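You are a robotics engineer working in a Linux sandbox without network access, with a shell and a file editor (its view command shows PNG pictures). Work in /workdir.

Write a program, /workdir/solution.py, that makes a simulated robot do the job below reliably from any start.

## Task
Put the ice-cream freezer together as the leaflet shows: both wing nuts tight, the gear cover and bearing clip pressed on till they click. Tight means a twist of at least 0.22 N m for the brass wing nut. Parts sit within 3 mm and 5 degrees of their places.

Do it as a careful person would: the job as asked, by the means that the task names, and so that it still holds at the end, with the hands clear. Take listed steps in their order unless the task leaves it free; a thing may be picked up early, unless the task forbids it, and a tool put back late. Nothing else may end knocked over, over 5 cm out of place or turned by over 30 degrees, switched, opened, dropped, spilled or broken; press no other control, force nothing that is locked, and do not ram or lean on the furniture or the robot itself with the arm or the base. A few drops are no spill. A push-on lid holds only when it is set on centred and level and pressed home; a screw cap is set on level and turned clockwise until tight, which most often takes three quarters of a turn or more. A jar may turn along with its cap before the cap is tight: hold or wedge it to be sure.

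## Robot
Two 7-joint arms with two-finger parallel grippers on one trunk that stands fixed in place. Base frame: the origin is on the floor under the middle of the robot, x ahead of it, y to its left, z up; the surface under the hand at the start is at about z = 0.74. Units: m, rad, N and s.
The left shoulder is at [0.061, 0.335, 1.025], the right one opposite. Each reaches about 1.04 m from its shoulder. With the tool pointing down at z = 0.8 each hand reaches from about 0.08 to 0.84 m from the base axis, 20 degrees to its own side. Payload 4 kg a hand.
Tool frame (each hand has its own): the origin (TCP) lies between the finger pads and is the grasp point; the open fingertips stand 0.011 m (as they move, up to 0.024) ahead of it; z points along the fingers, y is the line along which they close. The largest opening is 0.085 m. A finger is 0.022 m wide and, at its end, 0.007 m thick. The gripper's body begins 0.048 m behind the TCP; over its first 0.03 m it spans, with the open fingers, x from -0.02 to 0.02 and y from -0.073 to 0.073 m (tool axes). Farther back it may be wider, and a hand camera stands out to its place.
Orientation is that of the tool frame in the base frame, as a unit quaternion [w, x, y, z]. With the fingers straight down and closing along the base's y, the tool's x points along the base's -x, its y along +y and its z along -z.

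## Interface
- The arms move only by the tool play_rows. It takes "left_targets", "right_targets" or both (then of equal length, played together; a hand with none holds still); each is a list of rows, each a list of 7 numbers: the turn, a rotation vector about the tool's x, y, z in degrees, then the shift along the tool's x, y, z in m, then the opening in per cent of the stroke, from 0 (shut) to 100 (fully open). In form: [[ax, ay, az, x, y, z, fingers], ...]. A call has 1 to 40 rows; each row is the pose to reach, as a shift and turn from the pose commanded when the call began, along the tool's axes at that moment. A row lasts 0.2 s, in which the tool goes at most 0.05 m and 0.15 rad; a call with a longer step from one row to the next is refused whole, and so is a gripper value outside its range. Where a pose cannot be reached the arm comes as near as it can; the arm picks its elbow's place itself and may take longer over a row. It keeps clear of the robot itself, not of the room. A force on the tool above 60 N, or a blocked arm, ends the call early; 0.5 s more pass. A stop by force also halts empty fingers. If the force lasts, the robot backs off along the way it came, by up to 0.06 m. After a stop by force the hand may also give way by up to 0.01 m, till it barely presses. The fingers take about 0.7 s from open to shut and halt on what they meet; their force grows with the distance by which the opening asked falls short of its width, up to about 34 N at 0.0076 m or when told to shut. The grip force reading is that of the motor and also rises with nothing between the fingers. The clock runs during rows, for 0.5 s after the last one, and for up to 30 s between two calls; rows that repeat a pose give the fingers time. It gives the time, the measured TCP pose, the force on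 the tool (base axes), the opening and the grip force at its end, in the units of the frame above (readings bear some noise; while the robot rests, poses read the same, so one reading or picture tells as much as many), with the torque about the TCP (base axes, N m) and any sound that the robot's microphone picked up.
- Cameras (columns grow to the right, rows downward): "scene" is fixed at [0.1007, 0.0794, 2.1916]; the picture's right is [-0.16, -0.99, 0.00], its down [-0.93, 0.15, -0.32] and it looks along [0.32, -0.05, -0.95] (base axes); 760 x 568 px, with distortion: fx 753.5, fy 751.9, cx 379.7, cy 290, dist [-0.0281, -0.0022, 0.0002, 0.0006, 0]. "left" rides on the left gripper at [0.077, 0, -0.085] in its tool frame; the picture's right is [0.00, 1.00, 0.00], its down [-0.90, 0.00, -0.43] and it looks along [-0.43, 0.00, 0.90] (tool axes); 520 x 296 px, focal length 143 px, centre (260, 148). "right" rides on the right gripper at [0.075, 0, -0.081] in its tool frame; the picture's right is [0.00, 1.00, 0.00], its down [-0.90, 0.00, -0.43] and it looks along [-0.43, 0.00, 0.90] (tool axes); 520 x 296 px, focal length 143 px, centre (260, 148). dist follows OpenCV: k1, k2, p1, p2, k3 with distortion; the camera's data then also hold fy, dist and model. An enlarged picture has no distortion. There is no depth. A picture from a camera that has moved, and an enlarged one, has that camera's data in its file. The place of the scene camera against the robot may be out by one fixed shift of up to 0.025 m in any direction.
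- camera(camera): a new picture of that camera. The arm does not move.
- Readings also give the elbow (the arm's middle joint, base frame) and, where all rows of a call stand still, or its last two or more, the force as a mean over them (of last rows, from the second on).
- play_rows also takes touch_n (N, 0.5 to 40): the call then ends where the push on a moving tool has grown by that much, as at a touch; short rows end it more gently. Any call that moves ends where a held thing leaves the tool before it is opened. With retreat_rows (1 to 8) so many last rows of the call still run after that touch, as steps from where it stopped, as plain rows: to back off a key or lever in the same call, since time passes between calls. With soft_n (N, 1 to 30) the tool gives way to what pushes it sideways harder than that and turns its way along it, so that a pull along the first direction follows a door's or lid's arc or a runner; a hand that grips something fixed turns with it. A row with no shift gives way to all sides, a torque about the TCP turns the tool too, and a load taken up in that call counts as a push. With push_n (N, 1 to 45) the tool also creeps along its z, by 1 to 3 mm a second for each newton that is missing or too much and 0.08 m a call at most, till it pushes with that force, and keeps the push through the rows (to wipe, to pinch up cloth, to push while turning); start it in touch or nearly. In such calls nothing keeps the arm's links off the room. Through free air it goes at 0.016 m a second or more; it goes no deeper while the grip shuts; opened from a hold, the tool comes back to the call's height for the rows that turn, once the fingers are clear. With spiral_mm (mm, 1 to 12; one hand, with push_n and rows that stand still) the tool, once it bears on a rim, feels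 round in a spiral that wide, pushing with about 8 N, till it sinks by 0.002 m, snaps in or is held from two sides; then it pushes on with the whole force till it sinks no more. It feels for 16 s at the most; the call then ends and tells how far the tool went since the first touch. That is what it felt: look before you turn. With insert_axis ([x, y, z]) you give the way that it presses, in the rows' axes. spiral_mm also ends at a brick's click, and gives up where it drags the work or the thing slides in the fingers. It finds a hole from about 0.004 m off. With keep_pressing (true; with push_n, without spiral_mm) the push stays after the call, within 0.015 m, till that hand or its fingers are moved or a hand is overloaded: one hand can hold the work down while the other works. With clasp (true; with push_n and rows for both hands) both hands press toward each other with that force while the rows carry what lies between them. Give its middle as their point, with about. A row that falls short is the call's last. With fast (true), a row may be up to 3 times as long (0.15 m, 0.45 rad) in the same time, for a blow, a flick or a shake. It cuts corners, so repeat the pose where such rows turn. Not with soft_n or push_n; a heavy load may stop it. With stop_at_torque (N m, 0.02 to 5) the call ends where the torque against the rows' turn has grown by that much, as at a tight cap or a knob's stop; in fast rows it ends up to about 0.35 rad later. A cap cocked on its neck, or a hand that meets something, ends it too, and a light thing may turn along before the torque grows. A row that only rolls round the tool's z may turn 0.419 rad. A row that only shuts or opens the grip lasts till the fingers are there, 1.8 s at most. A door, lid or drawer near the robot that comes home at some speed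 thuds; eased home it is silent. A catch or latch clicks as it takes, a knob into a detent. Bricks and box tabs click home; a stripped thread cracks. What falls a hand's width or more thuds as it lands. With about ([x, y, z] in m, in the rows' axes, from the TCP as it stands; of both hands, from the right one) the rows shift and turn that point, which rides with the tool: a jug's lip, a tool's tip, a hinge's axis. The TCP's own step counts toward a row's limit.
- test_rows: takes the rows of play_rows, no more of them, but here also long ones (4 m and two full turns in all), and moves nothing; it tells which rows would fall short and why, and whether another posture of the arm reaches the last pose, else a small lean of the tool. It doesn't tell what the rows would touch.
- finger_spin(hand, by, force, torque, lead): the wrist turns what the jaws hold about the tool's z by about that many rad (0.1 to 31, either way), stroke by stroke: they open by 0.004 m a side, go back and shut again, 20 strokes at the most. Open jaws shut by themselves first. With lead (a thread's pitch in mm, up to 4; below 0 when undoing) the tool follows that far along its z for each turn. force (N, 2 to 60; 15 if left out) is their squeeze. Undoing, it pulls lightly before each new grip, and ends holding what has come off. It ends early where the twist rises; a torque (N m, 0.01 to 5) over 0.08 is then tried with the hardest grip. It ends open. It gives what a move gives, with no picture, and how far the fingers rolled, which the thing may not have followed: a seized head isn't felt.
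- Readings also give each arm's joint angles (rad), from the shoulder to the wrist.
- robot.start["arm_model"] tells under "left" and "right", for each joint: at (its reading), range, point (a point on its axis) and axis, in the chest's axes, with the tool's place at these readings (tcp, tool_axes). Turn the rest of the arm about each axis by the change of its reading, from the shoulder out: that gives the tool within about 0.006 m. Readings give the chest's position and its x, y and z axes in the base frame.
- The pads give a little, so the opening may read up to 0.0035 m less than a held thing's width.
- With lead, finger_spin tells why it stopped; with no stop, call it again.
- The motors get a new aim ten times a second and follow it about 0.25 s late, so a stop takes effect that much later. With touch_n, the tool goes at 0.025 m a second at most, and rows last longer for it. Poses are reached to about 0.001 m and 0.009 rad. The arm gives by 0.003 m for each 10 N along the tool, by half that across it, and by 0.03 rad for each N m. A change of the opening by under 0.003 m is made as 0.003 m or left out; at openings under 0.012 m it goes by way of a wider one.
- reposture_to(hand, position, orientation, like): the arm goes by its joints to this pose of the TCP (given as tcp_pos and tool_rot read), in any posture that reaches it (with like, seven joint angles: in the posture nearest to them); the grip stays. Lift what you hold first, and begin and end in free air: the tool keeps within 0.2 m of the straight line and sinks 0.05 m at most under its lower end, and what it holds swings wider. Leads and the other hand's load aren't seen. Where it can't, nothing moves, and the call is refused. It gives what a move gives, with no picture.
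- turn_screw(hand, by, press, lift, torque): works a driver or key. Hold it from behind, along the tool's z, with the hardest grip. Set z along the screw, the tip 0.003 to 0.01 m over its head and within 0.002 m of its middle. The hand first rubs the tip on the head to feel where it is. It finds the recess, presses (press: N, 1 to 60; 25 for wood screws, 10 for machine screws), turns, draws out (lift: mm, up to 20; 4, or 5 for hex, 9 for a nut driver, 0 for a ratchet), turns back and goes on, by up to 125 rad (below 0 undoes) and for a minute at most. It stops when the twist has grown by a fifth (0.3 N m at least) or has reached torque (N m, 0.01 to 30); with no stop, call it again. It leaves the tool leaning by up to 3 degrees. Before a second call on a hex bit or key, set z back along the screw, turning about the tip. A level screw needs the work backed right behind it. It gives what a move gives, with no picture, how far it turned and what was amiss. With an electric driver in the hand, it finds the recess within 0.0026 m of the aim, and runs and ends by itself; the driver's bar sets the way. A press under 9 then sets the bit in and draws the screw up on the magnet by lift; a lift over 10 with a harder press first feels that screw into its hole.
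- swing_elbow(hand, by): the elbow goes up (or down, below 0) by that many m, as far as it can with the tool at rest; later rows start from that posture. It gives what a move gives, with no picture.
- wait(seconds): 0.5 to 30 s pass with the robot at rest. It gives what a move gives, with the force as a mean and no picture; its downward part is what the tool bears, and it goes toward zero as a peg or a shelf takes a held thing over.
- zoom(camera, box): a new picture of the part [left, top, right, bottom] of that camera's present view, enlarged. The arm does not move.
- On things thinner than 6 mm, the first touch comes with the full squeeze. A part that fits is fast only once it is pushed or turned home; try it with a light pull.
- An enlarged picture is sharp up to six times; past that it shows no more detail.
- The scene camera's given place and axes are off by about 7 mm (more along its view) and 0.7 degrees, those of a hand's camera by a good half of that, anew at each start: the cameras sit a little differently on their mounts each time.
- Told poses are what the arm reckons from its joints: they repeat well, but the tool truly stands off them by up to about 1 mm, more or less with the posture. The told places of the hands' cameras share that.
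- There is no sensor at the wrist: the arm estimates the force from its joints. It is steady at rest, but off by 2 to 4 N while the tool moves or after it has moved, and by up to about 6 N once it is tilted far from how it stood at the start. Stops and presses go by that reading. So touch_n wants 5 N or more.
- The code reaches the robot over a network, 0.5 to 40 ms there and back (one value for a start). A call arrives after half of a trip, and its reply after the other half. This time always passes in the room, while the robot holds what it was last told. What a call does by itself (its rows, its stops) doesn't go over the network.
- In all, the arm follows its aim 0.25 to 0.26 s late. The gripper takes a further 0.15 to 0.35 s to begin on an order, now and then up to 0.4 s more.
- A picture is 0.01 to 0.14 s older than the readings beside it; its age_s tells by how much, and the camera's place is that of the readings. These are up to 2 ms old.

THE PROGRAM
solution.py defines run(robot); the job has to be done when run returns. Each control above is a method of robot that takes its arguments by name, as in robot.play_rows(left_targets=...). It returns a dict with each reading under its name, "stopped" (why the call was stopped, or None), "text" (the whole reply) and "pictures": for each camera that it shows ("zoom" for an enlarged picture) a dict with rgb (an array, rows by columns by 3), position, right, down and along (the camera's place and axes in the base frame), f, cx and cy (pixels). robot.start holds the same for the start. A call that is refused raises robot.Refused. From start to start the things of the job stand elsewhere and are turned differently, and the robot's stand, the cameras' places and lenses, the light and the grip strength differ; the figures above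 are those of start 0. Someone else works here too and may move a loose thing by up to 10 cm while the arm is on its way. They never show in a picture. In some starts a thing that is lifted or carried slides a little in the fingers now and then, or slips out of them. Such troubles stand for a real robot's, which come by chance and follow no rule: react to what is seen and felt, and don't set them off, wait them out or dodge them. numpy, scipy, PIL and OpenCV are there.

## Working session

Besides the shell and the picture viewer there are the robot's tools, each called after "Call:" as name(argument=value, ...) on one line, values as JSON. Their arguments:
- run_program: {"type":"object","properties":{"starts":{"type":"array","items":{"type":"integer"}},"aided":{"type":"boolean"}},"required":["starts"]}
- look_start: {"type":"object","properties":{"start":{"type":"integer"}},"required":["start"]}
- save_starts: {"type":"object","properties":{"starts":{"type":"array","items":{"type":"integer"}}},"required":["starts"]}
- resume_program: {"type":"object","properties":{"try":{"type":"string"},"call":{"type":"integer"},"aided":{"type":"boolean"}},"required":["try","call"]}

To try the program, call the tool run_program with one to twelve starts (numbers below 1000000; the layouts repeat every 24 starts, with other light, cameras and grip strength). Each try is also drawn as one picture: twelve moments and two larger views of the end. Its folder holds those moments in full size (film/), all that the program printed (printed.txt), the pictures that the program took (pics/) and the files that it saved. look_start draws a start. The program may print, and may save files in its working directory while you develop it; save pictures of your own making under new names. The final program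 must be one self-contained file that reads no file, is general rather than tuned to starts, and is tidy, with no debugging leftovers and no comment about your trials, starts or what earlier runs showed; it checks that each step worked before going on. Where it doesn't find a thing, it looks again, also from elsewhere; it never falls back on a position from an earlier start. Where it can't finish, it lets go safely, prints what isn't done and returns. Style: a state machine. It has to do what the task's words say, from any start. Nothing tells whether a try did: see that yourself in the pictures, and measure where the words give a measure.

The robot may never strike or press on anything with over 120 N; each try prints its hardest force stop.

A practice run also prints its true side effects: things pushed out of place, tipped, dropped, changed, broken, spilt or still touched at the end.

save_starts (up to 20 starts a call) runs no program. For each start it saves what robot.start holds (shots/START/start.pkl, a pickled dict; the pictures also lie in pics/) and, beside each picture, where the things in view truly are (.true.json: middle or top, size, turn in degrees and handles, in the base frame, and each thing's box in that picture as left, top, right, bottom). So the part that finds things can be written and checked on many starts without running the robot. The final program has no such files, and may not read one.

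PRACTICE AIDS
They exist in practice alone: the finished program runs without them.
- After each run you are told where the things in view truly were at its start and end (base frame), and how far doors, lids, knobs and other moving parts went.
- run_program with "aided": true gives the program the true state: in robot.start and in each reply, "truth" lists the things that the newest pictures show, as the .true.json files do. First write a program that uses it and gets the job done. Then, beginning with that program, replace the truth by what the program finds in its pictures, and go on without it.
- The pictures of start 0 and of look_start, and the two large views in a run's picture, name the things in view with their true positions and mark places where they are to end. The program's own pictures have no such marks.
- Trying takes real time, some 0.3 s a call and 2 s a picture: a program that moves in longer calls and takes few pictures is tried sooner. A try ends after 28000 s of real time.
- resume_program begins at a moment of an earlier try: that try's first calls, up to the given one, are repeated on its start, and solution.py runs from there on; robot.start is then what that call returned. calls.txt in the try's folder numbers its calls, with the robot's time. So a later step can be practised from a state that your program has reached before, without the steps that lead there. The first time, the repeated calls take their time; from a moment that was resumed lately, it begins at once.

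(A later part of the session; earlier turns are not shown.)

```bash
cd /workdir; cat src/g_job.py | sed -n 361,702p
```

```text
        self.part, self.plan = next((move for move in moves() if move[1]), (part, None))
        self.place = None
        return self.plan is not None

    def choose_early(self, planner):
        """Picks a later part that would be hard to get at under the frame and the crank, to move it aside now."""
        if self.step.kind is not FRAME:
            return False
        frame = Thing(FRAME, self.base.pose @ self.todo[0][1][0])
        crank = Thing(CRANK, frame.pose @ HANDLE_DOWN)
        frame.done = crank.done = True
        staying = [thing for thing in self.things if thing.done or thing.kind in (STAND, COVER, CLIP)]
        later = Planner(self.arms, staying + [frame, crank], 12)
        for step in STEPS[-2:]:
            for part in self.loose(step.kind):
                def direct():
                    return later.move(part, [frame.pose @ place for place in step.places[0]], step.entries[0])
                if not direct() and (plan := planner.relocation(part, self.ground, direct)):
                    self.part, self.plan, self.place = part, plan, None
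                    return True
        return False

    # taking a part

    def approach(self):
        """Brings the hand over the part, and looks until two pictures agree on where it lies."""
        arm, part, grip = self.plan.arm, self.part, self.plan.grip
        rise = max(30.0, part.points[:, 2].max() + 40 - (part.pose @ self.plan.hold)[2, 3])
        self.travel(arm, backed(part.pose @ self.plan.hold, grip, rise), grip.width + grip.play)
        arm.grip = grip
        for look in range(4):
            before = part.pose
            turns = (0, -15, 15, -30, 30) if look == 0 and part.kind in (SCRAPER, GEAR, NUT, CLIP) else (0,)
            guesses = [before @ inv(part.rest) @ pose(yaw=a) @ part.rest for a in turns]
            views = [arm.look(part.middle, 2.4 * part.shape.size)]
            share = best_fit(part, guesses, views, self.things, FLAT if part.symmetry else ROUND)
            if look == 0 and self.surveys > 1 and part.kind.falls and not part.anchor and self.lies_otherwise(views, share):
                return self.choose
            if share < SEEN:
                break
            if look and norm((part.pose - before)[:3, 3]) < 1:
                return self.grasp
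            arm.move(backed(part.pose @ self.plan.hold, grip, rise - 6))
        raise Trouble(f"the {part.kind.name} is not where it was")

    def lies_otherwise(self, views, share):
        """Tries every way in which the part may have come to lie, and takes one that fits clearly better."""
        part, enough, best = self.part, max(share + 0.05, 0.6), 0.0
        middle, others = part.middle, [thing for thing in self.things if thing is not part]
        for fall in part.kind.lies:
            guess = Thing(part.kind, part.shape.resting((fall or part.kind).rest), fall=fall)
            guesses = [pose(*middle[:2], TABLE, yaw=a) @ guess.pose for a in range(0, 360, 20)]
            if (seen := best_fit(guess, guesses, views, others)) > max(enough, best):
                best, part.pose, part.fall = seen, guess.pose, fall
        return best > 0

    def grasp(self):
        arm, part, giver = self.arm, self.part, self.other(self.arm)
        pick = part.pose @ self.plan.hold
        if self.lower(pick, 8, 5) > 10 or self.lower(pick, 0, 3) > 2.5:
            raise Trouble(f"the fingers met something on their way down to the {part.kind.name}")
        if arm.grip is SHUT:
            return self.push
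        arm.set_fingers(0)
        if arm.grip.axial and arm.width < 2:        # this is the cylinder's closed end, and the fingers have pushed it along
            part.pose = part.pose @ pose(z=107, roll=180)
            arm.release()
            return self.choose
        if abs(arm.width - arm.grip.width) > 3.2:
            raise Trouble(f"the fingers did not close on the {part.kind.name}")
        if part.kind is TUB:
            return self.slide_tub
        self.origin = part.pose, part.anchor
        part.ride_on(arm)
        arm.load = part
        if giver.load is part:
            giver.release()
            giver.play([giver.pose @ pose(z=-170)] * 2)
            giver.unwind(giver.parking)
            stand = self.find(STAND)
            self.origin = min((stand.pose @ at for at in ON_STAND), key=lambda peg: arm.strain(peg @ self.plan.hold)), stand
        fit(part, [arm.look(part.middle, 2.2 * part.shape.size)], self.things,
            FLAT if part.symmetry and part.kind is not GEAR else ROUND)
        return self.lift

    def lift(self):
        arm, part = self.arm, self.part
        start = upright(part.pose) @ inv(part.local) if part.kind is SCRAPER and not part.fall else arm.pose
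        resting = min(arm.force[2], 0)
        arm.move(shifted(start, z=2), shifted(start, z=7), step=10)
        if resting - arm.force[2] > HEAVY:
            arm.move(start)
            self.let_go(self.origin[1])
            raise Trouble(f"the {part.kind.name} is caught on something")
        arm.move(shifted(start, z=25), step=10)
        if part.toppled and not part.fall.righting:
            return self.hand_over
        return self.set_down if self.place is None else self.aim

    def hand_over(self):
        """Turns a fallen part upright in the air, and offers it to the other hand."""
        arm, part = self.arm, self.part
        self.park(arm)
        self.follow_slide()
        hold = inv(part.local)
        facing = np.degrees(np.arctan2(hold[1, 2], hold[0, 2]))
        for x, heading in OFFERS:
            with suppress(self.robot.Refused):
                arm.unwind(pose(x, -60 * arm.sign, 1080, yaw=-heading * arm.sign - facing) @ rigid(hold[:3, :3], 0))
                arm.cramped, part.fall = True, None
                return self.choose
        raise Trouble(f"the {part.kind.name} cannot be turned upright")

    def push(self):
        """Pushes the part along with the shut fingers, and then looks for it anew."""
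        self.arm.glide(self.plan.place @ self.plan.hold, 4, touch_n=15)
        self.arm.grip = None
        return self.survey

    def slide_tub(self):
        """Eases the tub off the table by its wall, and slides it to where both studs are within reach."""
        arm, tub = self.arm, self.part
        hold = inv(tub.pose) @ arm.pose
        change = (*(self.plan.place - tub.pose)[:2, 3], wrap(yaw_of(self.plan.place) - yaw_of(tub.pose)))
        path = [slid(tub.pose, np.multiply(change, share)) @ hold for share in np.linspace(0, 1, 30)]
        arm.play([shifted(tool, z=5) for tool in path] + path[-1:] * 2)
        tub.pose = arm.pose @ inv(hold)
        tub.pose = pose(*tub.pose[:2, 3], TABLE, yaw=yaw_of(tub.pose))
        arm.release()
        self.see_tub(arm.pose)
        return self.choose

    # putting it down

    def aim(self):
        """Looks at the tub, and from straight above at what takes the part."""
        step, base = self.step, self.base
        seat = base.pose @ self.place @ inv(self.part.local)
        self.see_tub(seat)
        views = [self.look_down_on(apply(base.pose, spot), step.window, seat)
                 for spot in step.spots or [(*self.place[:2, 3], 175)]]
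        guesses = [base.pose @ pose(yaw=a) for a in ((0, -18, 18, -36, 36) if base.kind is DASHER else (0,))]
        freedom = (3, 3, 0, 0, 0, 4 if step.spots and base.kind is not CAN else 0)
        if best_fit(base, guesses, views, self.things, freedom, COARSE[2:]) < SURE:
            raise Trouble(f"the {base.kind.name} is not where it was")
        return self.insert

    def insert(self):
        arm, step, part = self.arm, self.step, self.part
        place = self.base.pose @ self.place
        self.travel(arm, shifted(place @ inv(part.local), z=step.entries[0] + 18))
        self.follow_slide()
        seat = place @ inv(part.local)
        arm.move(shifted(seat, z=step.entries[0] + 12))
        if self.sink(seat, step.entries):
            return self.release
        self.attempts += 1
        if self.attempts == 3:
            raise Trouble(f"the {part.kind.name} does not go in")
        arm.move(shifted(arm.pose, z=step.entries[0] + 12 - self.height(seat)), step=10)
        return self.aim

    def set_down(self):
        """Puts the part down at the planned spot on the table. A fallen one topples from there, and is looked for anew."""
        part = self.part
        self.lay(self.plan.place, None)
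        if part.fall:
            return self.survey
        if best_fit(part, [part.pose], [self.arm.look(part.middle, 2.4 * part.shape.size)], self.things) < SEEN:
            raise Trouble(f"the {part.kind.name} is not where it was put down")
        return self.choose

    def put_back(self):
        where, anchor = self.origin
        self.lay(upright(where) if anchor else where, anchor)
        return self.survey

    def lay(self, where, anchor):
        arm, part, entries = self.arm, self.part, self.step.entries if anchor else ()
        self.travel(arm, shifted(where @ inv(part.local), z=max(entries, default=20) + 25))
        self.attempts += 1
        self.follow_slide()
        self.sink(where @ inv(part.local), entries)
        part.pose = where
        self.let_go(anchor)

    def release(self):
        self.let_go(self.base)
        return self.run_down if self.step.kind is NUT else self.check

    def press(self):
        """Presses the part home with the lowest spot of the fingertips, until it clicks."""
        arm, part = self.arm, self.part
        top = apply(part.pose, (0, 0, part.shape.points[:, 2].max()))
        tool = arm.within_reach(pose(*top, yaw=yaw_of(self.plan.place @ self.plan.hold)) @ DOWN @ pose(z=-11 - advance(0)))
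        lowest = np.clip(-tool[2, :2] / 0.07, -1, 1) * (9.5, 6)
        tool = rigid(tool[:3, :3], top) @ pose(*-lowest, -11 - advance(0))
        self.travel(arm, shifted(tool, z=20), 0)
        self.lower(tool, 9, 5)
        self.lower(tool, -10, 1.5)
        arm.bear_down(42, 10)
        arm.play([shifted(arm.pose, z=rise) for rise in (0, 5, 15, 25, 25)])
        if "snap" not in arm.heard:
            raise Trouble(f"the {part.kind.name} does not click home")
        return self.tick_off

    # the wing nuts

    def see_nut(self, turn=0.0):
        """Fits the nut on its stud, after the fingers have turned it by so much. Gives how far it has lagged behind."""
        nut = self.part
        expected = nut.pose @ pose(z=-PITCH * turn / 360, yaw=-turn)
        nut.screwed += turn
        if best_fit(nut, turned(expected, range(0, 180, 20)), [self.arm.look(nut.middle, 60)], self.things,
                    (1.5, 1.5, 1.5, 0, 0, 15), COARSE[3:]) < 0.62:
            nut.pose = expected
            raise Trouble("the wing nut is not where its stud was")
        lag = wrap(yaw_of(nut.pose) - yaw_of(expected) - 70, 180) + 70 if turn else 0
        nut.screwed -= lag
        return lag

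    def behind_wings(self, angle, opening):
        """Sets the fingers round the nut, that far behind its wings. Gives how far the wrist can turn from there."""
        arm, nut = self.arm, self.part
        bearing = arm.bearing(nut.pose @ DOWN)
        turn = wrap(yaw_of(nut.pose) + 90 + angle - bearing - 40, 180) + 40
        tool = pose(*nut.pose[:3, 3], yaw=bearing + turn) @ pose(z=12.5) @ DOWN @ pose(z=-11 - advance(opening))
        arm.roll(arm.coordinates(arm.pose)[3] - bearing - turn, 23)
        if self.lower(tool, 0, 3) > 2.5:
            raise Trouble("the fingers met something on their way down to the wing nut")
        arm.set_fingers(opening)
        return turn + 110

    def run_down(self):
        """Sweeps the wings round with half-closed fingers, and counts the turn until the nut is about to bear."""
        nut = self.part
        above = over_stud(self.base.pose, self.place[0, 3])
        arm = self.arm = min(self.arms, key=lambda arm: max(arm.stretch(above), REACH + (arm is not self.arm)))
        if self.troubles:
            self.see_tub(above)
        self.travel(arm, pose(*nut.pose[:3, 3]) @ pose(z=58) @ DOWN, 56)
        arm.grip, arm.cramped = NUT.grips[0], True
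        self.see_nut()
        while nut.screwed < FREE_TURN - 12:
            turn = min(self.behind_wings(50, 38) - 21, 184, FREE_TURN - nut.screwed)
            nut.done = True             # from now on it is fast on the tub
            arm.roll(turn + 21, 23, PITCH * turn / 360)
            arm.set_fingers(56)
            if self.see_nut(turn) > 25:
                break
        return self.tighten

    def tighten(self):
        """Turns the nut on in small steps, and measures the twist by how it falls when the fingers let go."""
        arm, nut = self.arm, self.part
        for attempt in range(8):
            self.behind_wings(75, 28)
            torques, turn = [], -37
            for step in [10] * 3 + [2] * 30:
                arm.roll(step, step)
                torques, turn = torques + [arm.torque], turn + step
                slipped = norm((arm.pose - nut.pose)[:2, 3]) > 4
                if slipped or arm.torque - np.percentile(torques, 35) > TIGHT + 0.08 + 0.015 * attempt:
                    break
            arm.set_fingers(56)
            borne = torques[-1] - arm.torque
            self.see_nut(max(turn, 0))
            if borne > TIGHT and nut.local[2, 3] < NUT_HOME + 2:
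                nut.local = pose(*self.place[:2, 3], NUT_HOME, yaw=yaw_of(nut.local))
                self.let_go(self.base)
                return self.tick_off
            if turn > 50 and nut.screwed < FREE_TURN - 12:
                return self.run_down
        raise Trouble("the wing nut does not get tight")

    # checking

    def check(self):
        """Looks whether the part sits in its place, and not higher or aside. One that does not is taken up again."""
        arm, part, step = self.arm, self.part, self.step
        rests, size = step.rests or [self.place], 2.4 * part.shape.size
        part.local = rests[0]
        self.travel(arm, shifted(arm.pose, z=max(0, self.safe_height(arm, arm.pose) - arm.pose[2, 3])), 60)
        turned_like = arm.pose
        views = [arm.look(part.middle, size), self.look_down_on(part.middle, size, turned_like, 10)]
        self.see_tub(turned_like)
        place = upright(self.base.pose @ self.place)
        freedom = (2, 2, 0, 25 * (step.kind is CRANK), 0, 4 * bool(step.kind.symmetry))
        shares, aside = [], (0, 0)
        for z in (10, 4.5, 0):
            guesses = [shifted(self.base.pose @ rest, *xy, z) for rest in rests for xy in {(0, 0), aside}]
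            shares.append(best_fit(part, guesses, views, self.things, freedom, COARSE[2:], place))
            aside = tuple((part.pose - place)[:2, 3])
        if shares[-1] < max(SURE, max(shares) - 0.05) or norm(aside) > 4.5:
            raise Trouble(f"the {part.kind.name} is not in its place")
        if step.kind is FRAME:
            part.pose = place
        if step.kind is CAN:
            part.pose = pose(*part.pose[:3, 3], yaw=yaw_of(self.base.pose))
        return self.press if step.clicks and "snap" not in arm.heard else self.tick_off

    def tick_off(self):
        self.part.done = True
        self.todo.pop(0)
        self.troubles, self.tried = 0, []
        return self.choose

    def finish(self):
        for arm in self.arms:
            self.park(arm)
        print("The freezer is put together.")

    # when something has gone wrong

    def recover(self):
        """Gets the hands clear, puts back what they still hold, and starts again from a fresh look."""
        for arm in (self.arm, self.other(self.arm)):
            if arm.load is not None and not arm.holds:
                self.part.ride_on(None)
                if self.place is not None:      # it may have dropped into its place, so that is looked at too
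                    self.part.anchor, self.part.local = self.base, self.place
            if arm.grip and not arm.holds:
                arm.release()
            if arm.cramped or arm is self.arm and not arm.holds:
                self.ease(arm)
        for arm in self.arms:
            if arm.holds:
                self.arm = arm
                return self.put_back
        return self.survey if len(self.finger_views) == len(self.arms) else self.wake

    def give_up(self):
        """Lets go safely and says what is left undone."""
        with suppress(Trouble, ValueError, self.robot.Refused):
            if self.recover() == self.put_back:
                self.put_back()
                self.park(self.arm)
        print("Not done: " + ", ".join(step.kind.name for step, _ in self.todo))


def run(robot):
    Job(robot).run()
```

```bash
cd /workdir; cat src/b_parts.py; cat src/d_arm.py
```

```text
# ------------------------------------------------------------------------------------------------------------- parts

STUD = 99.1             # the studs' distance from the tub's axis
BEARING = 97.0          # the outer bearing's distance from the frame's axis
NUT_ON, NUT_HOME = 167.0, 159.3     # a nut's height where it meets the thread, and where it bears on the frame
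PITCH = 1.25
FREE_TURN = 2150.0      # how far a nut runs down its thread before it begins to bear
HALF_TURN = pose(yaw=180)
ALONG_X = pose(pitch=90)
UPRIGHT_XZ = pose(roll=90)


def both_sides(make):
    return [item for at in (np.eye(4), HALF_TURN) for item in make(at)]


def ends_shape(half_width, x0, x1, z):
    """The studs, and the outline of something flat about each of them."""
    corners = np.array([(x0, half_width, z), (x1, half_width, z), (x1, -half_width, z), (x0, -half_width, z)])
    return Shape(both_sides(lambda at: [Tube(3.9, 125, 175, "steel", at=at @ pose(STUD))]),
                 both_sides(lambda at: [along_lines(apply(at, corners[:3]), apply(at, corners[1:]))]))


def tub_shape():
    solids = [Tube(87.8, 0, 125, "wood", 78.1, drawn=False), Tube(80, 0, 12, "wood", drawn=False)]
    solids += both_sides(lambda at: [box(87, 115.6, -16.7, 16.7, 100, 125, "steel", at=at, drawn=False)])
    return Shape(solids + EARS.solids, [circle(87.8, 125), circle(78.1, 125), circle(53, 22)] + EARS.marks)


def dasher_shape():
    solids = [box(-41, 41, -5, 5, 0, 4.5, "steel"), box(-5, 5, -41, 41, 0, 4.5, "steel"), Tube(6, 4.5, 134, "steel"),
              box(-4, 4, -4, 4, 134, 158.3, "steel"), box(-27, 27, -5.6, 5.6, 85.5, 91.5, "steel")]
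    solids += both_sides(lambda at: [box(18, 24, -3, 3, 91.5, 106.8, "steel", at=at)] + [
        box(-1.2, 1.2, 0, 35, -7.5, 7.5, "steel", at=at @ pose(z=z, pitch=25)) for z in (28, 60)])
    return Shape(solids, [square(2.5, 160), square(1.8, 108, 21), square(1.8, 108, -21)])


def frame_shape():
    solids = [box(-114, 114, -14.8, 14.8, 0, 8.3, "blue"), Tube(33, 0, 40, "blue", 30), Tube(33, 0, 8, "blue", drawn=False),
              box(-8, 8, 31, 88, 0, 8.4, "blue")]
    solids += both_sides(lambda at: [box(31, 71.6, -5.8, 5.8, 8.3, 18, "blue", at=at)])
    for y0, y1 in ((38, 48), (88, 106)):
        solids += [box(-11.8, 11.8, y0, y1, 0, 23.6, "blue"), box(5.3, 11.8, y0, y1, 23.6, 36, "blue"),
                   box(-11.8, -5.3, y0, y1, 23.6, 36, "blue")]
    return Shape(solids, [circle(4.55, 8.3, STUD), circle(4.55, 8.3, -STUD), circle(7, 8)])


def nut_shape():
    wing = [(10.2, 0.9), (21, 12.8), (20.4, 21.4), (14.5, 21.4), (6, 11.3)]
    wings = both_sides(lambda at: [Prism(wing, -1.75, 1.75, "brass", at @ UPRIGHT_XZ)])
    return Shape([Tube(10, 0, 10.2, "brass")] + wings, [circle(8, 12.1), circle(4.4, 12.1)])


def crank_shape():
    return Shape([Tube(8, -17.2, 17.2, "steel", at=ALONG_X), Tube(5, -38, 51.4, "steel", at=ALONG_X),
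                  Tube(10.8, -46, -38, "brass", at=ALONG_X), box(51.4, 56.4, -61, 7, -6.3, 6.3, "steel"),
                  Tube(10.5, 59.6, 108.8, "red", at=pose(y=-54.2) @ ALONG_X)])


@dataclass(eq=False)
class Grip:
    """A way to hold a part: the fingertips' middle and the hand's headings, in the part's frame."""
    tips: tuple
    headings: tuple
    width: float
    play: float = 16.0          # how much wider the fingers stand before they close
    lean: float = 30.0
    cost: float = 0.0
    toe: float = 0.0            # how far a leaning hand may move aside, to bring its lower corner to the part
    axial: bool = False         # whether the hand comes in along its fingers, instead of straight down
    roll: float = 0.0           # how far the whole grip is turned about the part's x


@dataclass(eq=False)
class Fall:
    """A way in which a dropped part can come to lie. Its grips are in the level frame, whose x runs along the part."""
    rest: np.ndarray
    grips: list = ()            # if there are none, the usual grips serve, and it is put in as it lies
    righting: tuple = ()        # the turns about the level y that help it to its feet; if none, it changes hands


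@dataclass(eq=False)
class Kind:
    name: str
    shape: Shape
    count: int = 1
    symmetry: int = 1           # how often the part looks the same in a full turn; 0 if it is round
    grips: list = field(default_factory=list)
    rest: np.ndarray = field(default_factory=lambda: np.eye(4))     # how it lies on the table at the start
    falls: list = field(default_factory=list)

    @property
    def lies(self):
        """The ways in which it can lie on the table; None stands for the way in which it lies at the start."""
        return self.falls if self is SCRAPER else [None, *self.falls]


ALL_ROUND = tuple(range(0, 360, 15))
ACROSS_Y, ACROSS_X = (0, 180), (90, 270)
SHUT = Grip((0, 0, 3), ALL_ROUND, 0, 0, 45)     # the fingers as they push something over the table


def wall_grips(radius, z, width, play):
    return [Grip(tuple(apply(pose(yaw=a), (radius, 0, z))), (a + 90, a - 90), width, play) for a in ALL_ROUND]


# What shows how the tub is turned: at first, with the spacers on, and with the frame on.
EARS = ends_shape(16.7, 90, 115.6, 125)
POSTS = Shape(EARS.solids, [circle(16, 151, STUD), circle(16, 151, -STUD)])
BRIDGE = ends_shape(14.8, 50, 114, 159.3)

TUB = Kind("tub", tub_shape(), symmetry=2,
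           grips=wall_grips(83, 92, 11, 20) + [Grip((x, 0, 117), ACROSS_Y, 33.4, 9, 10, 2) for x in (103, -103)])
CAN = Kind("cream cylinder", Shape([Tube(46, 0, 125, "steel", 43), Tube(46, 0, 3, "steel", drawn=False)]), symmetry=0,
           grips=wall_grips(44, 99, 4, 17))
DASHER = Kind("dasher", dasher_shape(), symmetry=2, grips=[Grip((0, 0, 112), ALL_ROUND, 12)])
STAND = Kind("drying stand", Shape([box(-50, 50, -35, 35, 0, 10, "wood"), box(-8, 8, -8, 8, 10, 86, "wood"),
                                    box(-36, 36, -5.6, 5.6, 86, 92, "wood")]
                                   + both_sides(lambda at: [box(28, 34, -3, 3, 92, 107, "wood", at=at)])), symmetry=2)
SCRAPER = Kind("scraper", Shape([Tube(7.5, -18, 0, "steel"), box(7, 19.4, -2.9, 2.9, -91.5, 0, "steel")],
                                [square(3.3, 0)]), count=2,
               grips=[Grip(tuple(apply(pose(yaw=a), (1 if abs(a) < 10 else -4, 0, -13))), (a, a + 180), 14, 9,
                           cost=abs(a) / 10) for a in (0, -5, 5, -12, 12, -25, 25)])
LID = Kind("lid", Shape([Tube(48, 6, 10, "steel"), Tube(13.9, 10, 20, "steel", 6.7), Tube(42, 0, 6, "steel", drawn=False)]),
           symmetry=0, grips=[Grip((0, 0, 11.5), ALL_ROUND, 27, lean=30, toe=5)])
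SPACER = Kind("spacer", Shape([Tube(16, 0, 26, "black", 5.8)]), count=2, symmetry=0,
              grips=[Grip((0, 0, 6), ALL_ROUND, 31)])
FRAME = Kind("gear frame", frame_shape(),
             grips=[Grip((0, 0, 20), (a + 90, a - 90), 65, cost=abs(a) / 10) for a in range(-45, 46, 15)])
NUT = Kind("wing nut", nut_shape(), count=2, symmetry=2,
           grips=[Grip((0, 0, 5), ACROSS_X, 42, 14, 40),
                  Grip((0, 0, 2), tuple(a + b for a in ACROSS_Y for b in (-20, 0, 20)), 19.5, 12, 40, 2, toe=6)])
GEAR = Kind("crown gear", Shape([Tube(26, 0, 5.7, "brass"), Tube(8.9, 5.7, 22, "brass")], [square(4.6, 22)]), symmetry=4,
            grips=[Grip((0, 0, 10.5), ALL_ROUND, 17, 9, lean=35, toe=5)])
CRANK = Kind("crank", crank_shape(), grips=[Grip((0, 0, -6), ACROSS_Y, 16, roll=a) for a in (0, -90, 180)],
             rest=pose(z=9.8, pitch=2, roll=-5.8))
COVER = Kind("gear cover", Shape([Tube(36.5, 0, 8.5, "blue"), Tube(33.5, 8.5, 10.5, "blue"), Tube(8.9, 16, 27.2, "brass"),
                                  Tube(20, 10.5, 14.5, "blue", drawn=False)], [circle(7, 29.3)]),
             symmetry=0, grips=[Grip((0, 0, 16.5), ALL_ROUND, 17.5, lean=35, toe=5)])
CLIP = Kind("bearing clip", Shape([box(-15.8, 15.8, -8.85, 8.85, 12.6, 19.7, "black")] + both_sides(
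    lambda at: [box(12.5, 15.8, -8.85, 8.85, 0, 12.6, "black", at=at)])), symmetry=2,
            grips=[Grip((0, 0, 6), ACROSS_X, 32, 14, 45, toe=3), Grip((0, 0, 6), ACROSS_Y, 17.7, 14, 45, 2)])

ON_STAND = [at @ pose(31, z=110.4, pitch=4) for at in (np.eye(4), HALF_TURN)]


def tipped(kind, pitch, spin, righting, *grips):
    """A part that is turned about its axis by `spin` and then tipped over by `pitch`."""
    return Fall(kind.shape.resting(pose(pitch=pitch) @ pose(yaw=spin)), grips, righting)


def across(width, x=0.0, y=0.0, z=1.5, **options):
    return Grip((x, y, z), ACROSS_Y, width, 14, 45, **options)


def endwise(width, y=0.0):
    return Grip((0, y, 1.5), ACROSS_X, width, 14, 45)


CAN.falls = [tipped(CAN, 90, 0, (-80,), *(across(7, 49, y, 25, axial=True) for y in (42, -42)))]
DASHER.falls = [tipped(DASHER, pitch, spin, (-80,), across(12, 46, z=5)) for pitch, spin in ((96, 45), (96, -45), (99, 0))]
SCRAPER.falls = [Fall(pose(z=z, pitch=pitch) @ pose(yaw=spin) @ pose(-x, z=66),
                      [Grip((along, 0, 1.5), (heading,), width, 14, cost=abs(along) / 10 + 2 * (heading == 0))
                       for along, heading in product((0, 12, -12), ACROSS_Y)])
                 for z, pitch, spin, x, width in ((4.3, -90, 104, 13.2, 13), (4.3, -90, -104, 13.2, 13),
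                                                  (5, -78.8, 0, 7, 5.8), (0, -90, 180, 19.4, 5.8))]
SPACER.falls = [tipped(SPACER, 90, 0, (-70, 70), across(31, z=4), endwise(25))]
NUT.falls = [tipped(NUT, 90, 90, (-70,), across(42, 5, toe=7)), tipped(NUT, 121, 90, (-85,), across(42, 7, toe=7)),
             tipped(NUT, 180, 90, (-30, 30), across(42, toe=7), endwise(19.5))]
CRANK.falls = [Fall(pose(z=9.8, pitch=2, roll=185.8)),
               Fall(pose(z=8.7, yaw=90, pitch=2, roll=-90), [Grip((0, 0, 5), ACROSS_X, 16, 8)], (-18, 18))]
CLIP.falls = [tipped(CLIP, 90, 90, (-70,), across(32, 1), endwise(19.7, 10), endwise(19.7, -10)),
              tipped(CLIP, 90, 0, (-70,), across(17.7, 6, z=6), endwise(19.7)),
              tipped(CLIP, 180, 90, (-70, 70), across(32), endwise(17.7))]


@dataclass(eq=False)
class Step:
    """One step of the leaflet. Places and spots are in the frame of the part that takes the new one."""
    kind: Kind
    base: Kind
    places: list                # each place is a list of poses that are all right
    entries: tuple              # the heights above its place at which the part begins to fit into something
    spots: tuple = ()           # where to look at the base; if empty, at the entry of the place
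    window: float = 60.0
    rests: tuple = ()           # how the part may settle once it is let go, if not just as it was placed
    clicks: bool = False        # whether it has to be pressed home from there
    asides: dict = field(default_factory=dict)      # how far the part keeps aside at an entry, along its own x


def turned(place, yaws):
    return [place @ pose(yaw=a) for a in yaws]


def on_studs(z, yaws):
    return [turned(pose(x, z=z), yaws) for x in (STUD, -STUD)]


HANDLE_DOWN = pose(0, 67, 29, yaw=90, roll=90)
STEPS = [
    Step(CAN, TUB, [turned(pose(z=12), ALL_ROUND)], (12,), [(0, 0, 23)], 190),
    Step(DASHER, CAN, [turned(pose(z=4), ACROSS_Y)], (122,), [(0, 0, 125)], 120),
    Step(SCRAPER, DASHER, [[at @ pose(21.4, z=109.7)] for at in (np.eye(4), HALF_TURN)], (105, 75, 15), [(0, 0, 108)], 80,
         asides={105: -4, 75: 2.5}),        # the blade keeps in from the cylinder's rim, and out from the crossbar
    Step(LID, CAN, [turned(pose(z=119), ALL_ROUND)], (35, 6), [(0, 0, 125)], 120),
    Step(SPACER, TUB, on_studs(125, ALL_ROUND), (50, 33)),
    Step(FRAME, TUB, [[pose(z=151)]], (24, 7), [(STUD, 0, 175), (-STUD, 0, 175)],
         rests=(pose(z=151), pose(z=153.7, roll=-10))),
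    Step(NUT, TUB, on_studs(NUT_ON, ALL_ROUND), (8,)),
    Step(GEAR, DASHER, [turned(pose(z=143), range(0, 360, 90))], (17,), [(0, 0, 160)], 45),
    Step(CRANK, FRAME, [[HANDLE_DOWN @ pose(roll=a) for a in (-90, 0, 90)]], (10,), [(0, 60, 36)], 130,
         rests=(HANDLE_DOWN,)),
    Step(COVER, FRAME, [turned(pose(z=37), ALL_ROUND)], (3,), [(0, 0, 40)], 100, clicks=True),
    Step(CLIP, FRAME, [turned(pose(0, BEARING, 25.3), ACROSS_Y)], (11,), [(0, BEARING, 36)], 60, clicks=True),
]


class Thing:
    """A part in the room. It rides on its anchor, which is another thing, an arm or nothing."""

    def __init__(self, kind, where, anchor=None, fall=None):
        self.kind, self.shape, self.anchor, self.local = kind, kind.shape, anchor, None
        self.fall, self.done, self.screwed = fall, False, 0.0
        self.pose = where

    @property
    def rest(self):
        """How it lies in its level frame."""
        return np.eye(4) if isinstance(self.anchor, Thing) else (self.fall or self.kind).rest

    @property
    def symmetry(self):
        return 1 if self.fall else self.kind.symmetry

    @property
    def toppled(self):
        """Whether it has to be righted before it can be put in."""
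        return bool(self.fall and self.fall.grips)

    @property
    def pose(self):
        return self.local if self.anchor is None else self.anchor.pose @ self.local

    @pose.setter
    def pose(self, where):
        self.local = where if self.anchor is None else inv(self.anchor.pose) @ where

    def ride_on(self, anchor):
        where = self.pose
        self.anchor = anchor
        self.pose = where

    @property
    def middle(self):
        return apply(self.pose, self.shape.middle)

    @property
    def points(self):
        return apply(self.pose, self.shape.points)


# -------------------------------------------------------------------------------------------------------------- hand

STROKE = 85.0
DOWN = pose(roll=180)           # the tool points down, with its camera on the +x side
CAMERA = np.array([77.0, 0.0, -85.0])


def advance(width):
    """How far the fingers have moved ahead on closing to this width."""
    return np.sqrt(57.15 ** 2 - (width / 2 - 6.28) ** 2) - 44.2


@lru_cache(maxsize=None)
def hand_shape(width, closing_to=None, with_wrist=False):
    half, tip = width / 2, 11 + advance(width)
    end = tip if closing_to is None else 11 + advance(closing_to)
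    inner = [(half + 1, tip - 38), (half + 13, tip - 38), (38, -66), (38, -105), (7, -105), (7, -48)]
    outer = [(half + 13, tip - 41), (half + 33, tip - 49), (63 + width / 8, -66 - width / 4), (56, -78 - width / 5),
             (30, -80)]
    across = pose(yaw=90, roll=90)
    solids = both_sides(lambda at: [box(-11.3, 11.3, half, half + 7, tip - 38, end, at=at),
                                    box(-7.5, 7.5, half + 7, half + 13, tip - 38, end - 7, at=at),
                                    Prism(inner, -19.5, 19.5, at=at @ across), Prism(outer, -13.5, 13.5, at=at @ across)])
    solids.append(box(-19.5, 19.5, -7, 7, -105, -48))
    if with_wrist:
        solids += [Tube(40, -150, -103), Tube(48, -330, -150), box(-55, 0, -18, 18, -121, -84),
                   box(35, 100, -18, 18, -125, -76), box(0, 80, -50, 50, -200, -124)]
    return Shape(solids)


def finger_edges(width):
    """The edges of the finger pads as the hand's own camera sees them, in the tool frame."""
    half, ahead, starts, ends = width / 2, advance(width), [], []
    for side in (1, -1):
        corners = [(12.6, side * (half + y), ahead + z) for y, z in ((0.74, -28.2), (0.74, 5.1), (5.8, 5.1), (5.8, -28.2))]
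        starts += corners + [(-10.5, side * half, ahead - 24), (-7, side * half, ahead + 10.2)]
        ends += corners[1:] + corners[:1] + [(-10.5, side * half, ahead + 7), (7, side * half, ahead + 10.2)]
    return along_lines(starts, ends, 1.0)


# -------------------------------------------------------------------------------------------------------------- arms

UPPER_ARM, FOREARM, WRIST_TO_TCP = 420.8, 314.3, 309.5
REACH = 722.0                   # from the shoulder to the wrist, with a little in hand
WRIST_TURN, WRIST_BEND = 150.0, 112.0
ROW_SHIFT, ROW_TURN, MOST_ROWS = 42.0, 7.0, 40
GIVE = 0.6                      # mm for each newton with which the tool presses down
PICTURE, FOCAL = np.array([520, 296]), 143.0
EASY_POSTURE = [-0.33, 0.15, 0.0, 1.55, 0.0, 1.4, 0.33]     # elbow up, every joint far from its stops


def picture_axes(picture):
    return Rotation.from_matrix(np.c_[picture["right"], picture["down"], picture["along"]]).as_matrix()


class Arm:
    def __init__(self, robot, side):
        self.robot, self.side = robot, side
        self.sign = 1 if side == "left" else -1
        self.shoulder = np.array([60.0, 335.0 * self.sign, 1025.0])
        self.parking = pose(400, 450 * self.sign, 1080) @ DOWN
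        self.load, self.grip, self.cramped, self.heard = None, None, False, ""
        self.read(robot.start)
        self.opening = STROKE
        self.told_mount = self.pose[:3, :3].T @ picture_axes(robot.start["pictures"][side])
        self.mount = rigid(self.told_mount, CAMERA)

    def read(self, reply):
        w, x, y, z = reply[self.side + "_tool_rot"]
        self.pose = rigid(Rotation.from_quat([x, y, z, w]).as_matrix(), 1000 * np.array(reply[self.side + "_tcp_pos"]))
        self.aim = self.pose        # what the arm is told to reach; it lies below the pose while the tool presses
        self.width = 1000 * reply[self.side + "_grip_width"]
        self.force, self.torque = np.array(reply[self.side + "_ft_force"]), reply[self.side + "_ft_torque"][2]
        self.wrist_turn = -self.sign * np.degrees(reply[self.side + "_joint angles"][6])
        self.stopped = reply["stopped"]
        self.heard += str(reply.get("heard") or "")
        if self.load is not None and not self.holds:
            raise Trouble(f"the {self.load.kind.name} has slipped out of the fingers")

    @property
    def holds(self):
        return self.load is not None and self.width > max(self.grip.width - 5, 1.5)

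    # reach

    def to_wrist(self, poses):
        return poses[..., :3, 3] - WRIST_TO_TCP * poses[..., :3, 2] - self.shoulder

    def bearing(self, poses):
        wrist = self.to_wrist(poses)
        return np.degrees(np.arctan2(wrist[..., 1], wrist[..., 0]))

    def stretch(self, poses):
        return norm(self.to_wrist(poses), axis=-1)

    def bend(self, poses):
        """The angle between the forearm and the tool, with the elbow up."""
        wrist, length, bearing = self.to_wrist(poses), self.stretch(poses), np.radians(self.bearing(poses))
        cosine = (FOREARM ** 2 + length ** 2 - UPPER_ARM ** 2) / (2 * FOREARM * length)
        rise = np.arcsin(wrist[..., 2] / length) - np.arccos(np.clip(cosine, -1, 1))
        forearm = np.stack([np.cos(rise) * np.cos(bearing), np.cos(rise) * np.sin(bearing), np.sin(rise)], axis=-1)
        return angle_between(forearm, poses[..., :3, 2])

    def strain(self, poses):
        """How awkward the poses are for this arm; infinite where it cannot take them."""
        length, bend, turn = self.stretch(poses), self.bend(poses), np.abs(wrap(yaw_of(poses) - self.bearing(poses)))
        possible = (length <= REACH) & (length > 340) & (bend < WRIST_BEND) & (bend > 25) & (turn < WRIST_TURN)
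        return np.where(possible, (np.maximum(length - 690, 0) / 20) ** 2 + (turn / 120) ** 4, np.inf)

    def within_reach(self, target):
        """The pose, leaned toward the shoulder as far as it takes to reach it."""
        axis = unit(np.cross(target[:3, 3] - self.shoulder, (0, 0, 1)))
        for lean in np.arange(0, 50, 0.5):
            leaned = rigid(Rotation.from_rotvec(lean * axis, degrees=True).as_matrix() @ target[:3, :3], target[:3, 3])
            if self.stretch(leaned) <= REACH + 3 and self.bend(leaned) <= WRIST_BEND + 1:
                break
        return leaned

    # motion

    def coordinates(self, target):
        """Position, heading, pitch and roll, with the heading counted so that the wrist never passes its stop."""
        heading, pitch, roll = Rotation.from_matrix((target @ DOWN)[:3, :3]).as_euler("ZYX", degrees=True)
        middle = self.bearing(target) + (self.wrist_turn if target is self.pose else 0)
        return np.r_[target[:3, 3], middle + wrap(heading - middle), pitch, roll]

    def line(self, start, goal, step):
        """Poses on a straight line that starts and ends gently."""
        a, b = self.coordinates(start), self.coordinates(goal)
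        count = int(1.5 * max(norm((b - a)[:3]) / step, norm((b - a)[3:]) / ROW_TURN)) + 1
        shares = np.arange(1, count + 1) / count
        return [self.within_reach(pose(*(a + (b - a) * s * s * (3 - 2 * s))) @ DOWN) for s in shares]

    def play(self, poses, **options):
        """Plays the poses as rows, with further rows wherever a step would be too long."""
        path, last = [], self.aim
        for target in poses:
            step = inv(last) @ target
            change = np.r_[step[:3, 3], turn_of(step)]
            count = int(max(norm(change[:3]) / (ROW_SHIFT + 1), norm(change[3:]) / (ROW_TURN + 0.3))) + 1
            path += [last @ twist(change * (i + 1) / count) for i in range(count)]
            last = target
        while path:
            now, path, rows = path[:MOST_ROWS], path[MOST_ROWS:], []
            for target in now:
                step = inv(self.aim) @ target
                rows.append([*map(float, turn_of(step)), *map(float, step[:3, 3] / 1000), 100 * self.opening / STROKE])
            self.read(self.robot.play_rows(**{self.side + "_targets": rows}, **options))
            if self.stopped or self.misses(now[-1]):
                return

    def misses(self, target):
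        miss = inv(target) @ self.pose
        return norm(miss[:3, 3]) > 5 or norm(turn_of(miss)) > 1.2

    def move(self, *goals, step=ROW_SHIFT, opening=None):
        """Goes through free air, and checks that it has arrived."""
        if opening is not None:
            self.opening = float(np.clip(opening, 0, STROKE))
        path = []
        for start, goal in zip((self.pose,) + goals, goals):
            path += self.line(start, goal, step)
        self.play(path + path[-1:])
        if not self.stopped and self.misses(path[-1]) and norm((self.pose - path[-1])[:3, 3]) < 25 and norm(self.force) < 9:
            self.play(path[-1:] * 2)
        if self.stopped:
            raise Trouble(f"the {self.side} arm was stopped: {self.stopped}")
        if self.misses(path[-1]):
            self.cramped = True
            raise Trouble(f"the {self.side} arm could not reach its goal")

    def glide(self, goal, step, **options):
        """Goes straight and at an even, low speed."""
        change = inv(self.aim) @ goal
        change = np.r_[change[:3, 3], turn_of(change)]
        count = int(max(norm(change[:3]), norm(change[3:])) / step) + 1
        self.play([self.aim @ twist(change * (i + 1) / count) for i in range(count)], **options)
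        if not self.stopped and self.pose[2, 3] - goal[2, 3] > 2.5:
            self.aim = goal

    def set_fingers(self, opening):
        self.opening = float(np.clip(opening, 0, STROKE))
        self.play([self.pose] * 2)

    def release(self):
        opening, self.load, self.grip = self.grip.width + self.grip.play, None, None
        self.set_fingers(max(opening, self.width))

    def bear_down(self, force, depth):
        """Presses straight down, harder step by step and giving way sideways, until something snaps or sinks that deep."""
        start = self.pose[2, 3]
        for _ in range(20):
            if self.force[2] >= force or "snap" in self.heard or start - self.pose[2, 3] > depth:
                return
            aim = shifted(self.aim, *np.clip(0.2 * self.force[:2], -1.5, 1.5), -3)
            self.play([aim] * 2)
            if self.stopped:
                return
            self.aim = aim

    def feel_round(self):
        """Feels for the hole under the held part, in a spiral."""
        self.play([self.aim] * 3, push_n=10, spiral_mm=4, insert_axis=list(map(float, -self.pose[2, :3])))
        if not self.stopped and self.force[2] > 5:
            self.aim = shifted(self.pose, z=-GIVE * self.force[2])

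    def roll(self, angle, per_row, advance_by=0.0, **options):
        """Turns the tool about its own axis; with the tool pointing down, clockwise."""
        count = int(abs(angle) / per_row - 1e-6) + 1
        rows = [[0, 0, float(angle * share), 0, 0, float(advance_by * share / 1000), 100 * self.opening / STROKE]
                for share in np.arange(1, count + 1) / count]
        self.read(self.robot.play_rows(**{self.side + "_targets": rows}, **options))

    def unwind(self, target):
        """Goes to the pose by its joints, into the easy posture."""
        x, y, z, w = Rotation.from_matrix(target[:3, :3]).as_quat()
        self.cramped = False
        self.read(self.robot.reposture_to(hand=self.side, position=list(map(float, target[:3, 3] / 1000)),
                                          orientation=list(map(float, (w, x, y, z))), like=EASY_POSTURE))

    # camera

    def look(self, point=None, size=None):
        """A picture; if a point is given, enlarged so that it spans `size` there."""
        if point is None:
            return self.view_of(self.robot.camera(camera=self.side)["pictures"][self.side])
        x, y, depth = apply(inv(self.pose @ self.mount), point)
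        depth = max(depth, 30.0)
        half = PICTURE / PICTURE[1] * np.clip(FOCAL * size / 2 / depth, 25, PICTURE[1] / 2)
        middle = np.clip(PICTURE / 2 + FOCAL * np.array([x, y]) / depth, half, PICTURE - half)
        corners = [int(round(value)) for value in (*(middle - half), *(middle + half))]
        return self.view_of(self.robot.zoom(camera=self.side, box=corners)["pictures"]["zoom"])

    def view_of(self, picture):
        return View(picture, self, rigid(picture_axes(picture) @ self.told_mount.T, self.pose[:3, 3]))

    def over(self, point, turned_like, z):
        """The pose at height z, turned like the given one, that has the camera straight above the point."""
        target = rigid(turned_like[:3, :3], (*point[:2], z))
        for _ in range(3):
            camera = (self.within_reach(target) @ self.mount)[:3, 3]
            target = shifted(target, *(point[:2] - camera[:2]))
        return target

    def viewpoint(self, points, turned_like, z):
        """A pose at height z with a free view of the points: as nearly over the first, and so turned, as can be."""
        changes = np.array(list(product(range(-120, 121, 15), range(-120, 121, 15), range(-180, 180, 30))))
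        tools = np.tile(pose(z=z), (len(changes), 1, 1))
        tools[:, :3, :3] = Rotation.from_rotvec(changes * (0, 0, 1), degrees=True).as_matrix() @ turned_like[:3, :3]
        tools[:, :2, 3] = points[0, :2] + changes[:, :2] - tools[:, :2, :3] @ self.mount[:3, 3]
        costs = norm(changes[:, :2], axis=1) / 40 + np.abs(changes[:, 2]) / 15 + self.strain(tools)
        least, best = np.inf, None
        for index in np.argsort(costs):
            if costs[index] >= least:
                break
            hidden = self.hides(tools[index], points)
            if (cost := costs[index] + 10 * hidden.mean() + 4 * hidden[0]) < least:
                least, best = cost, tools[index]
        if best is None:
            raise Trouble(f"the {self.side} camera cannot get over its work")
        return best

    def hides(self, tool, points):
        """Which of the points the camera would not see, past the hand and its load, with the tool at that pose."""
        points, eye = apply(inv(tool), points), self.mount[:3, 3]
        seen = apply(inv(self.mount), points)
        hidden = (FOCAL * np.abs(seen[:, :2]) > 0.45 * PICTURE * seen[:, 2:]).any(1)
        hidden |= hand_shape(round(self.width)).hides(points, eye, 2.0)
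        if self.load is not None:
            into = inv(self.load.local)
            hidden |= self.load.shape.hides(apply(into, points), apply(into, eye), 3.0)
        return hidden
```

```bash
cd /workdir; cat dev/mkresume.py dev/resume.py 2>/dev/null | head -c 3500; echo; cat dev/resurvey.py dev/stopafter.py; cat dev/hook.py | head -80; ls runs | tail -30
```

```text
"""mkresume.py RUN CALL -> dev/resume.py : restores the job's state as it was at that call (must be at a `choose`)"""
import sys,pickle,numpy as np
r,c=sys.argv[1],int(sys.argv[2]); D=pickle.load(open(f'/workdir/runs/{r}/dev.pkl','rb'))
told={v['side']:v['told_mount'].tolist() for v in D['views']}; told={**{k:v['told_mount'].tolist() for v in pickle.load(open(f'/workdir/runs/{sys.argv[3]}/dev.pkl','rb'))['views'] for k in [v['side']]},**told} if len(sys.argv)>3 else told
if 'snaps' in D:
    S=[s for s in D['snaps'] if s['call']<=c][-1]; things=S['things']; mounts=S['mounts']; assert S['call']==c,[s['call'] for s in D['snaps']]
    told=D['told']; print('todo',len(S['todo']))
else:
    F=[f for f in D['fits'] if D['views'][f['views'][-1]]['call']<=c][-1]; mounts=F['mounts']
    things=[(*t,None) for t in F['others']+[(F['kind'],F['after'],F['rest'],True)]]
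open('/workdir/dev/resume.py','w').write(f'''
R_TOLD={told}; R_MOUNTS={ {k:v.tolist() for k,v in mounts.items()} }
R_THINGS={[(t[0],t[1].tolist(),t[2].tolist(),bool(t[3]),t[4]) for t in things]}
KINDS={{k.name:k for k in list(globals().values()) if isinstance(k,Kind)}}
_init=Arm.__init__
def init(s,robot,side):
    robot.start.setdefault('pictures',{{}})[side]=dict(right=(1,0,0),down=(0,1,0),along=(0,0,1))
    if side+'_tool_rot' not in robot.start: robot.start.update({{k:v for k,v in robot.wait(seconds=0.5).items() if k!='pictures'}})
    _init(s,robot,side); s.told_mount=np.array(R_TOLD[side]); s.mount=np.array(R_MOUNTS[side]); s.opening=min(s.width,85)
Arm.__init__=init
def wake(s):
    for n,T,rest,done,a in R_THINGS:
        t=Thing(KINDS[n],np.array(T),fall=next((f for f in KINDS[n].falls if np.allclose(f.rest,rest)),None)); t.done=done; s.things.append(t)
    for t,(n,T,rest,done,a) in zip(s.things,R_THINGS):
        if a is not None: t.ride_on(s.things[a])
        elif done and t.kind is not TUB: t.ride_on(s.find(next(x.base for x in STEPS if x.kind is t.kind)))
    s.todo=[(STEPS[a],STEPS[a].places[b]) for a,b in {S['todo']}]; s.calibrated=True; s.ground=[p[:2] for t in s.things for p in t.points if p[2]<TABLE+2]; s.finger_views=dict.fromkeys(s.arms)
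    return s.choose
Job.wake=wake
''')

R_TOLD={'left': [[-0.0034652416552980745, -0.9021742730476157, -0.43135782495658564], [0.9999938121716402, -0.0033878477890367854, -0.0009476844351865054], [-0.0006063981371699848, -0.43135843974398397, 0.9021804302593438]], 'right': [[-0.0022003076515744943, -0.9023009622838968, -0.43110106948115123], [0.99999745500115, -0.0022003076515745637, -0.00049863560003785], [-0.0004986356000381831, -0.43110106948115123, 0.9023035072827469]]}; R_MOUNTS={'left': [[0.0006780396287679439, -0.9004247862012014, -0.43501120061072296, 77.62080362437972], [0.9999907155631862, -0.0012406609308163886, 0.004126687277040483, -0.42358419733291036], [-0.004255472910213674, -0.43500995983422647, 0.9004155850468911, -82.05669573504169], [0.0, 0.0, 0.0, 1.0]], 'right': [[0.001605309838406664, -0.9032497925539199, -0.42911214761600913, 72.65828384382314], [0.9999973631118132, 0.002154676187620658, -0.0007944431682930736, 0.49576069023687086], [0.0016421783532435828, -0.42910974076782193, 0.9032508697080945, -79.75588269935615], [0.0, 0.0, 0.0, 1.0]]}
R_THINGS=[('tub', [[0.043080848012693795, 0.9990715892940342, 0.0, 635.8648964549799], [-0.9990715892940342, 0.043080848012693795, -0.0, 70.77097930743949], [-0.0, 0.0, 1.0, 740.0], [0.0, 0.0, 0.0, 1.0]], [[1.0, 0.0, 0.0, 0.0], [0.0, 1.0, 0.0, 0.0], [0.0, 0.0, 1.0, 0.0]

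_w3 = Job.wake
def wake3(s):
    _w3(s); return s.survey
Job.wake = wake3
_tick=Job.tick_off
def tick_off(s):
    r=_tick(s); G['ticks']=G.get('ticks',0)+1
    return None if G['ticks']>=globals().get('STOP_AFTER',1) else r
Job.tick_off=tick_off


# ================= development hooks =================
import pickle, time, traceback, os, warnings
warnings.filterwarnings('ignore', 'Gimbal')
AIDED_SURVEY = True
LOG = open('log.txt', 'w', buffering=1); VIEWS = []; FITS = []; G = dict(truth=[], t=0, job=None, state='', n=0)
NAMES = {'wooden freezer tub': TUB, 'cream cylinder': CAN, 'dasher': DASHER, 'white scraper': SCRAPER, 'cylinder lid': LID, 'blue gear frame': FRAME,
         'black spacer': SPACER, 'brass crown gear': GEAR, 'freezer crank': CRANK, 'brass wing nut': NUT, 'blue gear cover': COVER, 'black bearing clip': CLIP}
def L(*a): print(f"[{G['n']:3d} {G['t']:6.1f}]", *a, file=LOG)
def f1(v, n=1): return '(' + ' '.join(f'{x:.{n}f}' for x in np.ravel(v)) + ')'
def P6(T): return f1(np.r_[T[:3, 3], Rotation.from_matrix(T[:3, :3]).as_euler('ZYX', degrees=True)])
def true_pose(t):
    k = NAMES[t['name']]; c = np.array(t['centre']) * 1000; z = t['foot_top_z'][0] * 1000; yaw = t['yaw']
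    if k is FRAME: return pose(*c[:2], z, yaw=yaw) @ pose(y=-37)
    if k is SCRAPER: return pose(*c, yaw=yaw, pitch=t['tilt']) @ pose(-6.2, z=46)
    if k is CRANK: return pose(*c[:2], 740, yaw=yaw - 68.6) @ pose(-29.4, 26.7) @ k.rest
    return pose(*c[:2], z, yaw=yaw)
def near_truth(th):
    c = [t for t in G['truth'] if NAMES.get(t['name']) is th.kind]
    return min(c, key=lambda t: norm(np.array(t['centre']) * 1000 - th.middle)) if c else None
def tstr(th):
    t = near_truth(th)
    return '' if t is None else f"TRUE {f1(true_pose(t)[:3, 3], 0)} yaw {t['yaw']:.0f} tilt {t['tilt']}"
class Spy:
    def __init__(s, r): s.r = r; s.start = r.start; s.Refused = r.Refused; G['truth'] = r.start.get('truth') or []
    def __getattr__(s, name):
        fn = getattr(s.r, name)
        def call(**k):
            G['n'] += 1
            r = fn(**k); G['t'] = r.get('time', G['t'])
            if r.get('truth'): G['truth'] = r['truth']
            if name not in ('camera', 'zoom'):
                h = k.get('hand') or ('left' if 'left_targets' in k else 'right'); rows = k.get(h + '_targets', [])
                o = {a: (np.round(b, 2).tolist() if not isinstance(b, str) else b) for a, b in k.items() if 'targets' not in a and a != 'hand'}
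                x = {a: b for a, b in r.items() if not (a.split('_')[0] in ('left', 'right') or a.startswith('chest') or 'joints allow' in a or a in ('text', 'time', 'truth', 'pictures', 'stopped', 'stops so far'))}
                q = r[h + '_tool_rot']; T = rigid(Rotation.from_quat(q[1:] + q[:1]).as_matrix(), 1000 * np.array(r[h + '_tcp_pos']))
                err = ''
                if rows and G.get('from') is not None:
                    w = G['from'] @ twist(np.r_[np.array(rows[-1][3:6]) * 1000, rows[-1][:3]]); err = 'e' + f1(np.r_[T[:3, 3] - w[:3, 3], turn_of(T @ inv(w))])
                L(' ', h[0], name if name != 'play_rows' else f'{len(rows)}r', o or '', P6(T @ DOWN), err, 'F' + f1(r[h + '_ft_force'], 0), f"Tz{r[h + '_ft_torque'][2]:.2f} w{1000 * r[h + '_grip_width']:.1f} J{np.degrees(r[h + '_joint angles'][5]):.0f},{np.degrees(r[h + '_joint angles'][6]):.0f},{1000 * r[h + '_elbow'][2]:.0f}", r['stopped'] or '', x or '')
            return r
        return call
_read = Arm.read
def read(s, r): _read(s, r); G.setdefault('last', {})[s.side] = s.pose
Arm.read = read
_pr = Spy.__getattr__
def ga(s, name):
    c = _pr(s, name)
    def call(**k):
        G['from'] = G['last']['left' if 'left_targets' in k else 'right'] if name == 'play_rows' else None
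        return c(**k)
    return call
Spy.__getattr__ = ga
_view_of = Arm.view_of
def view_of(s, p):
    v = _view_of(s, p); v.id = len(VIEWS)
    VIEWS.append(dict(rgb=v.rgb, f=p['f'], cx=p['cx'], cy=p['cy'], side=s.side, tool=v.tool, width=v.width, mount=s.mount, truth=G['truth'], state=G['state'], call=G['n'], told_mount=s.told_mount))
    return v
Arm.view_of = view_of
def snap(things): return [(t.kind.name, t.pose, t.rest, t.done) for t in things]
_fit = fit
def note(th, a, views, others, freedom, blurs, r):
    d = inv(a) @ th.pose
    FITS.append(dict(kind=th.kind.name, before=a, after=th.pose, rest=th.rest, views=[v.id for v in views], others=snap([o for o in others if o is not th]), freedom=freedom, blurs=blurs, share=r, state=G['state'], mounts={x.side: x.mount for x in G['job'].arms}))
    L(f'  FIT#{len(FITS) - 1}', th.kind.name, [v.id for v in views], f'share {r:.2f}', 'd' + f1(np.r_[d[:3, 3], turn_of(d)]), P6(th.pose), tstr(th))
def fit(th, views, others, freedom=FLAT, blurs=FINE, about=None):
    a = th.pose; r = _fit(th, views, others, freedom, blurs, about)
    if not G.get('quiet'): note(th, a, views, others, freedom, blurs, r)
    return r
_best = best_fit
def best_fit(th, guesses, views, others, freedom=FLAT, blurs=COARSE, about=None):
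    q = G.get('quiet'); G['quiet'] = True; a = th.pose if len(guesses) == 0 else guesses[0]; r = _best(th, guesses, views, others, freedom, blurs, about); G['quiet'] = q
    if not q: note(th, a, views, others, freedom, blurs, r)
    return r
_loc = Search.locate
def locate(s, th, riders=()):
    G['quiet'] = True; r = _loc(s, th, riders); G['quiet'] = False; keep = th.pose; L('  LOCATE', r); s.refit(th, riders); th.pose = keep
    return r
Search.locate = locate
024_start106
024_start115
024_start117
024_start119
024_start97
024_start99
025_start200
025_start201
025_start202
025_start203
025_start204
025_start205
026_start206
026_start207
026_start208
026_start209
026_start210
026_start211
027_start120
027_start122
027_start124
027_start125
027_start126
027_start127
027_start128
027_start129
027_start133
027_start134
027_start135
027_start137
```

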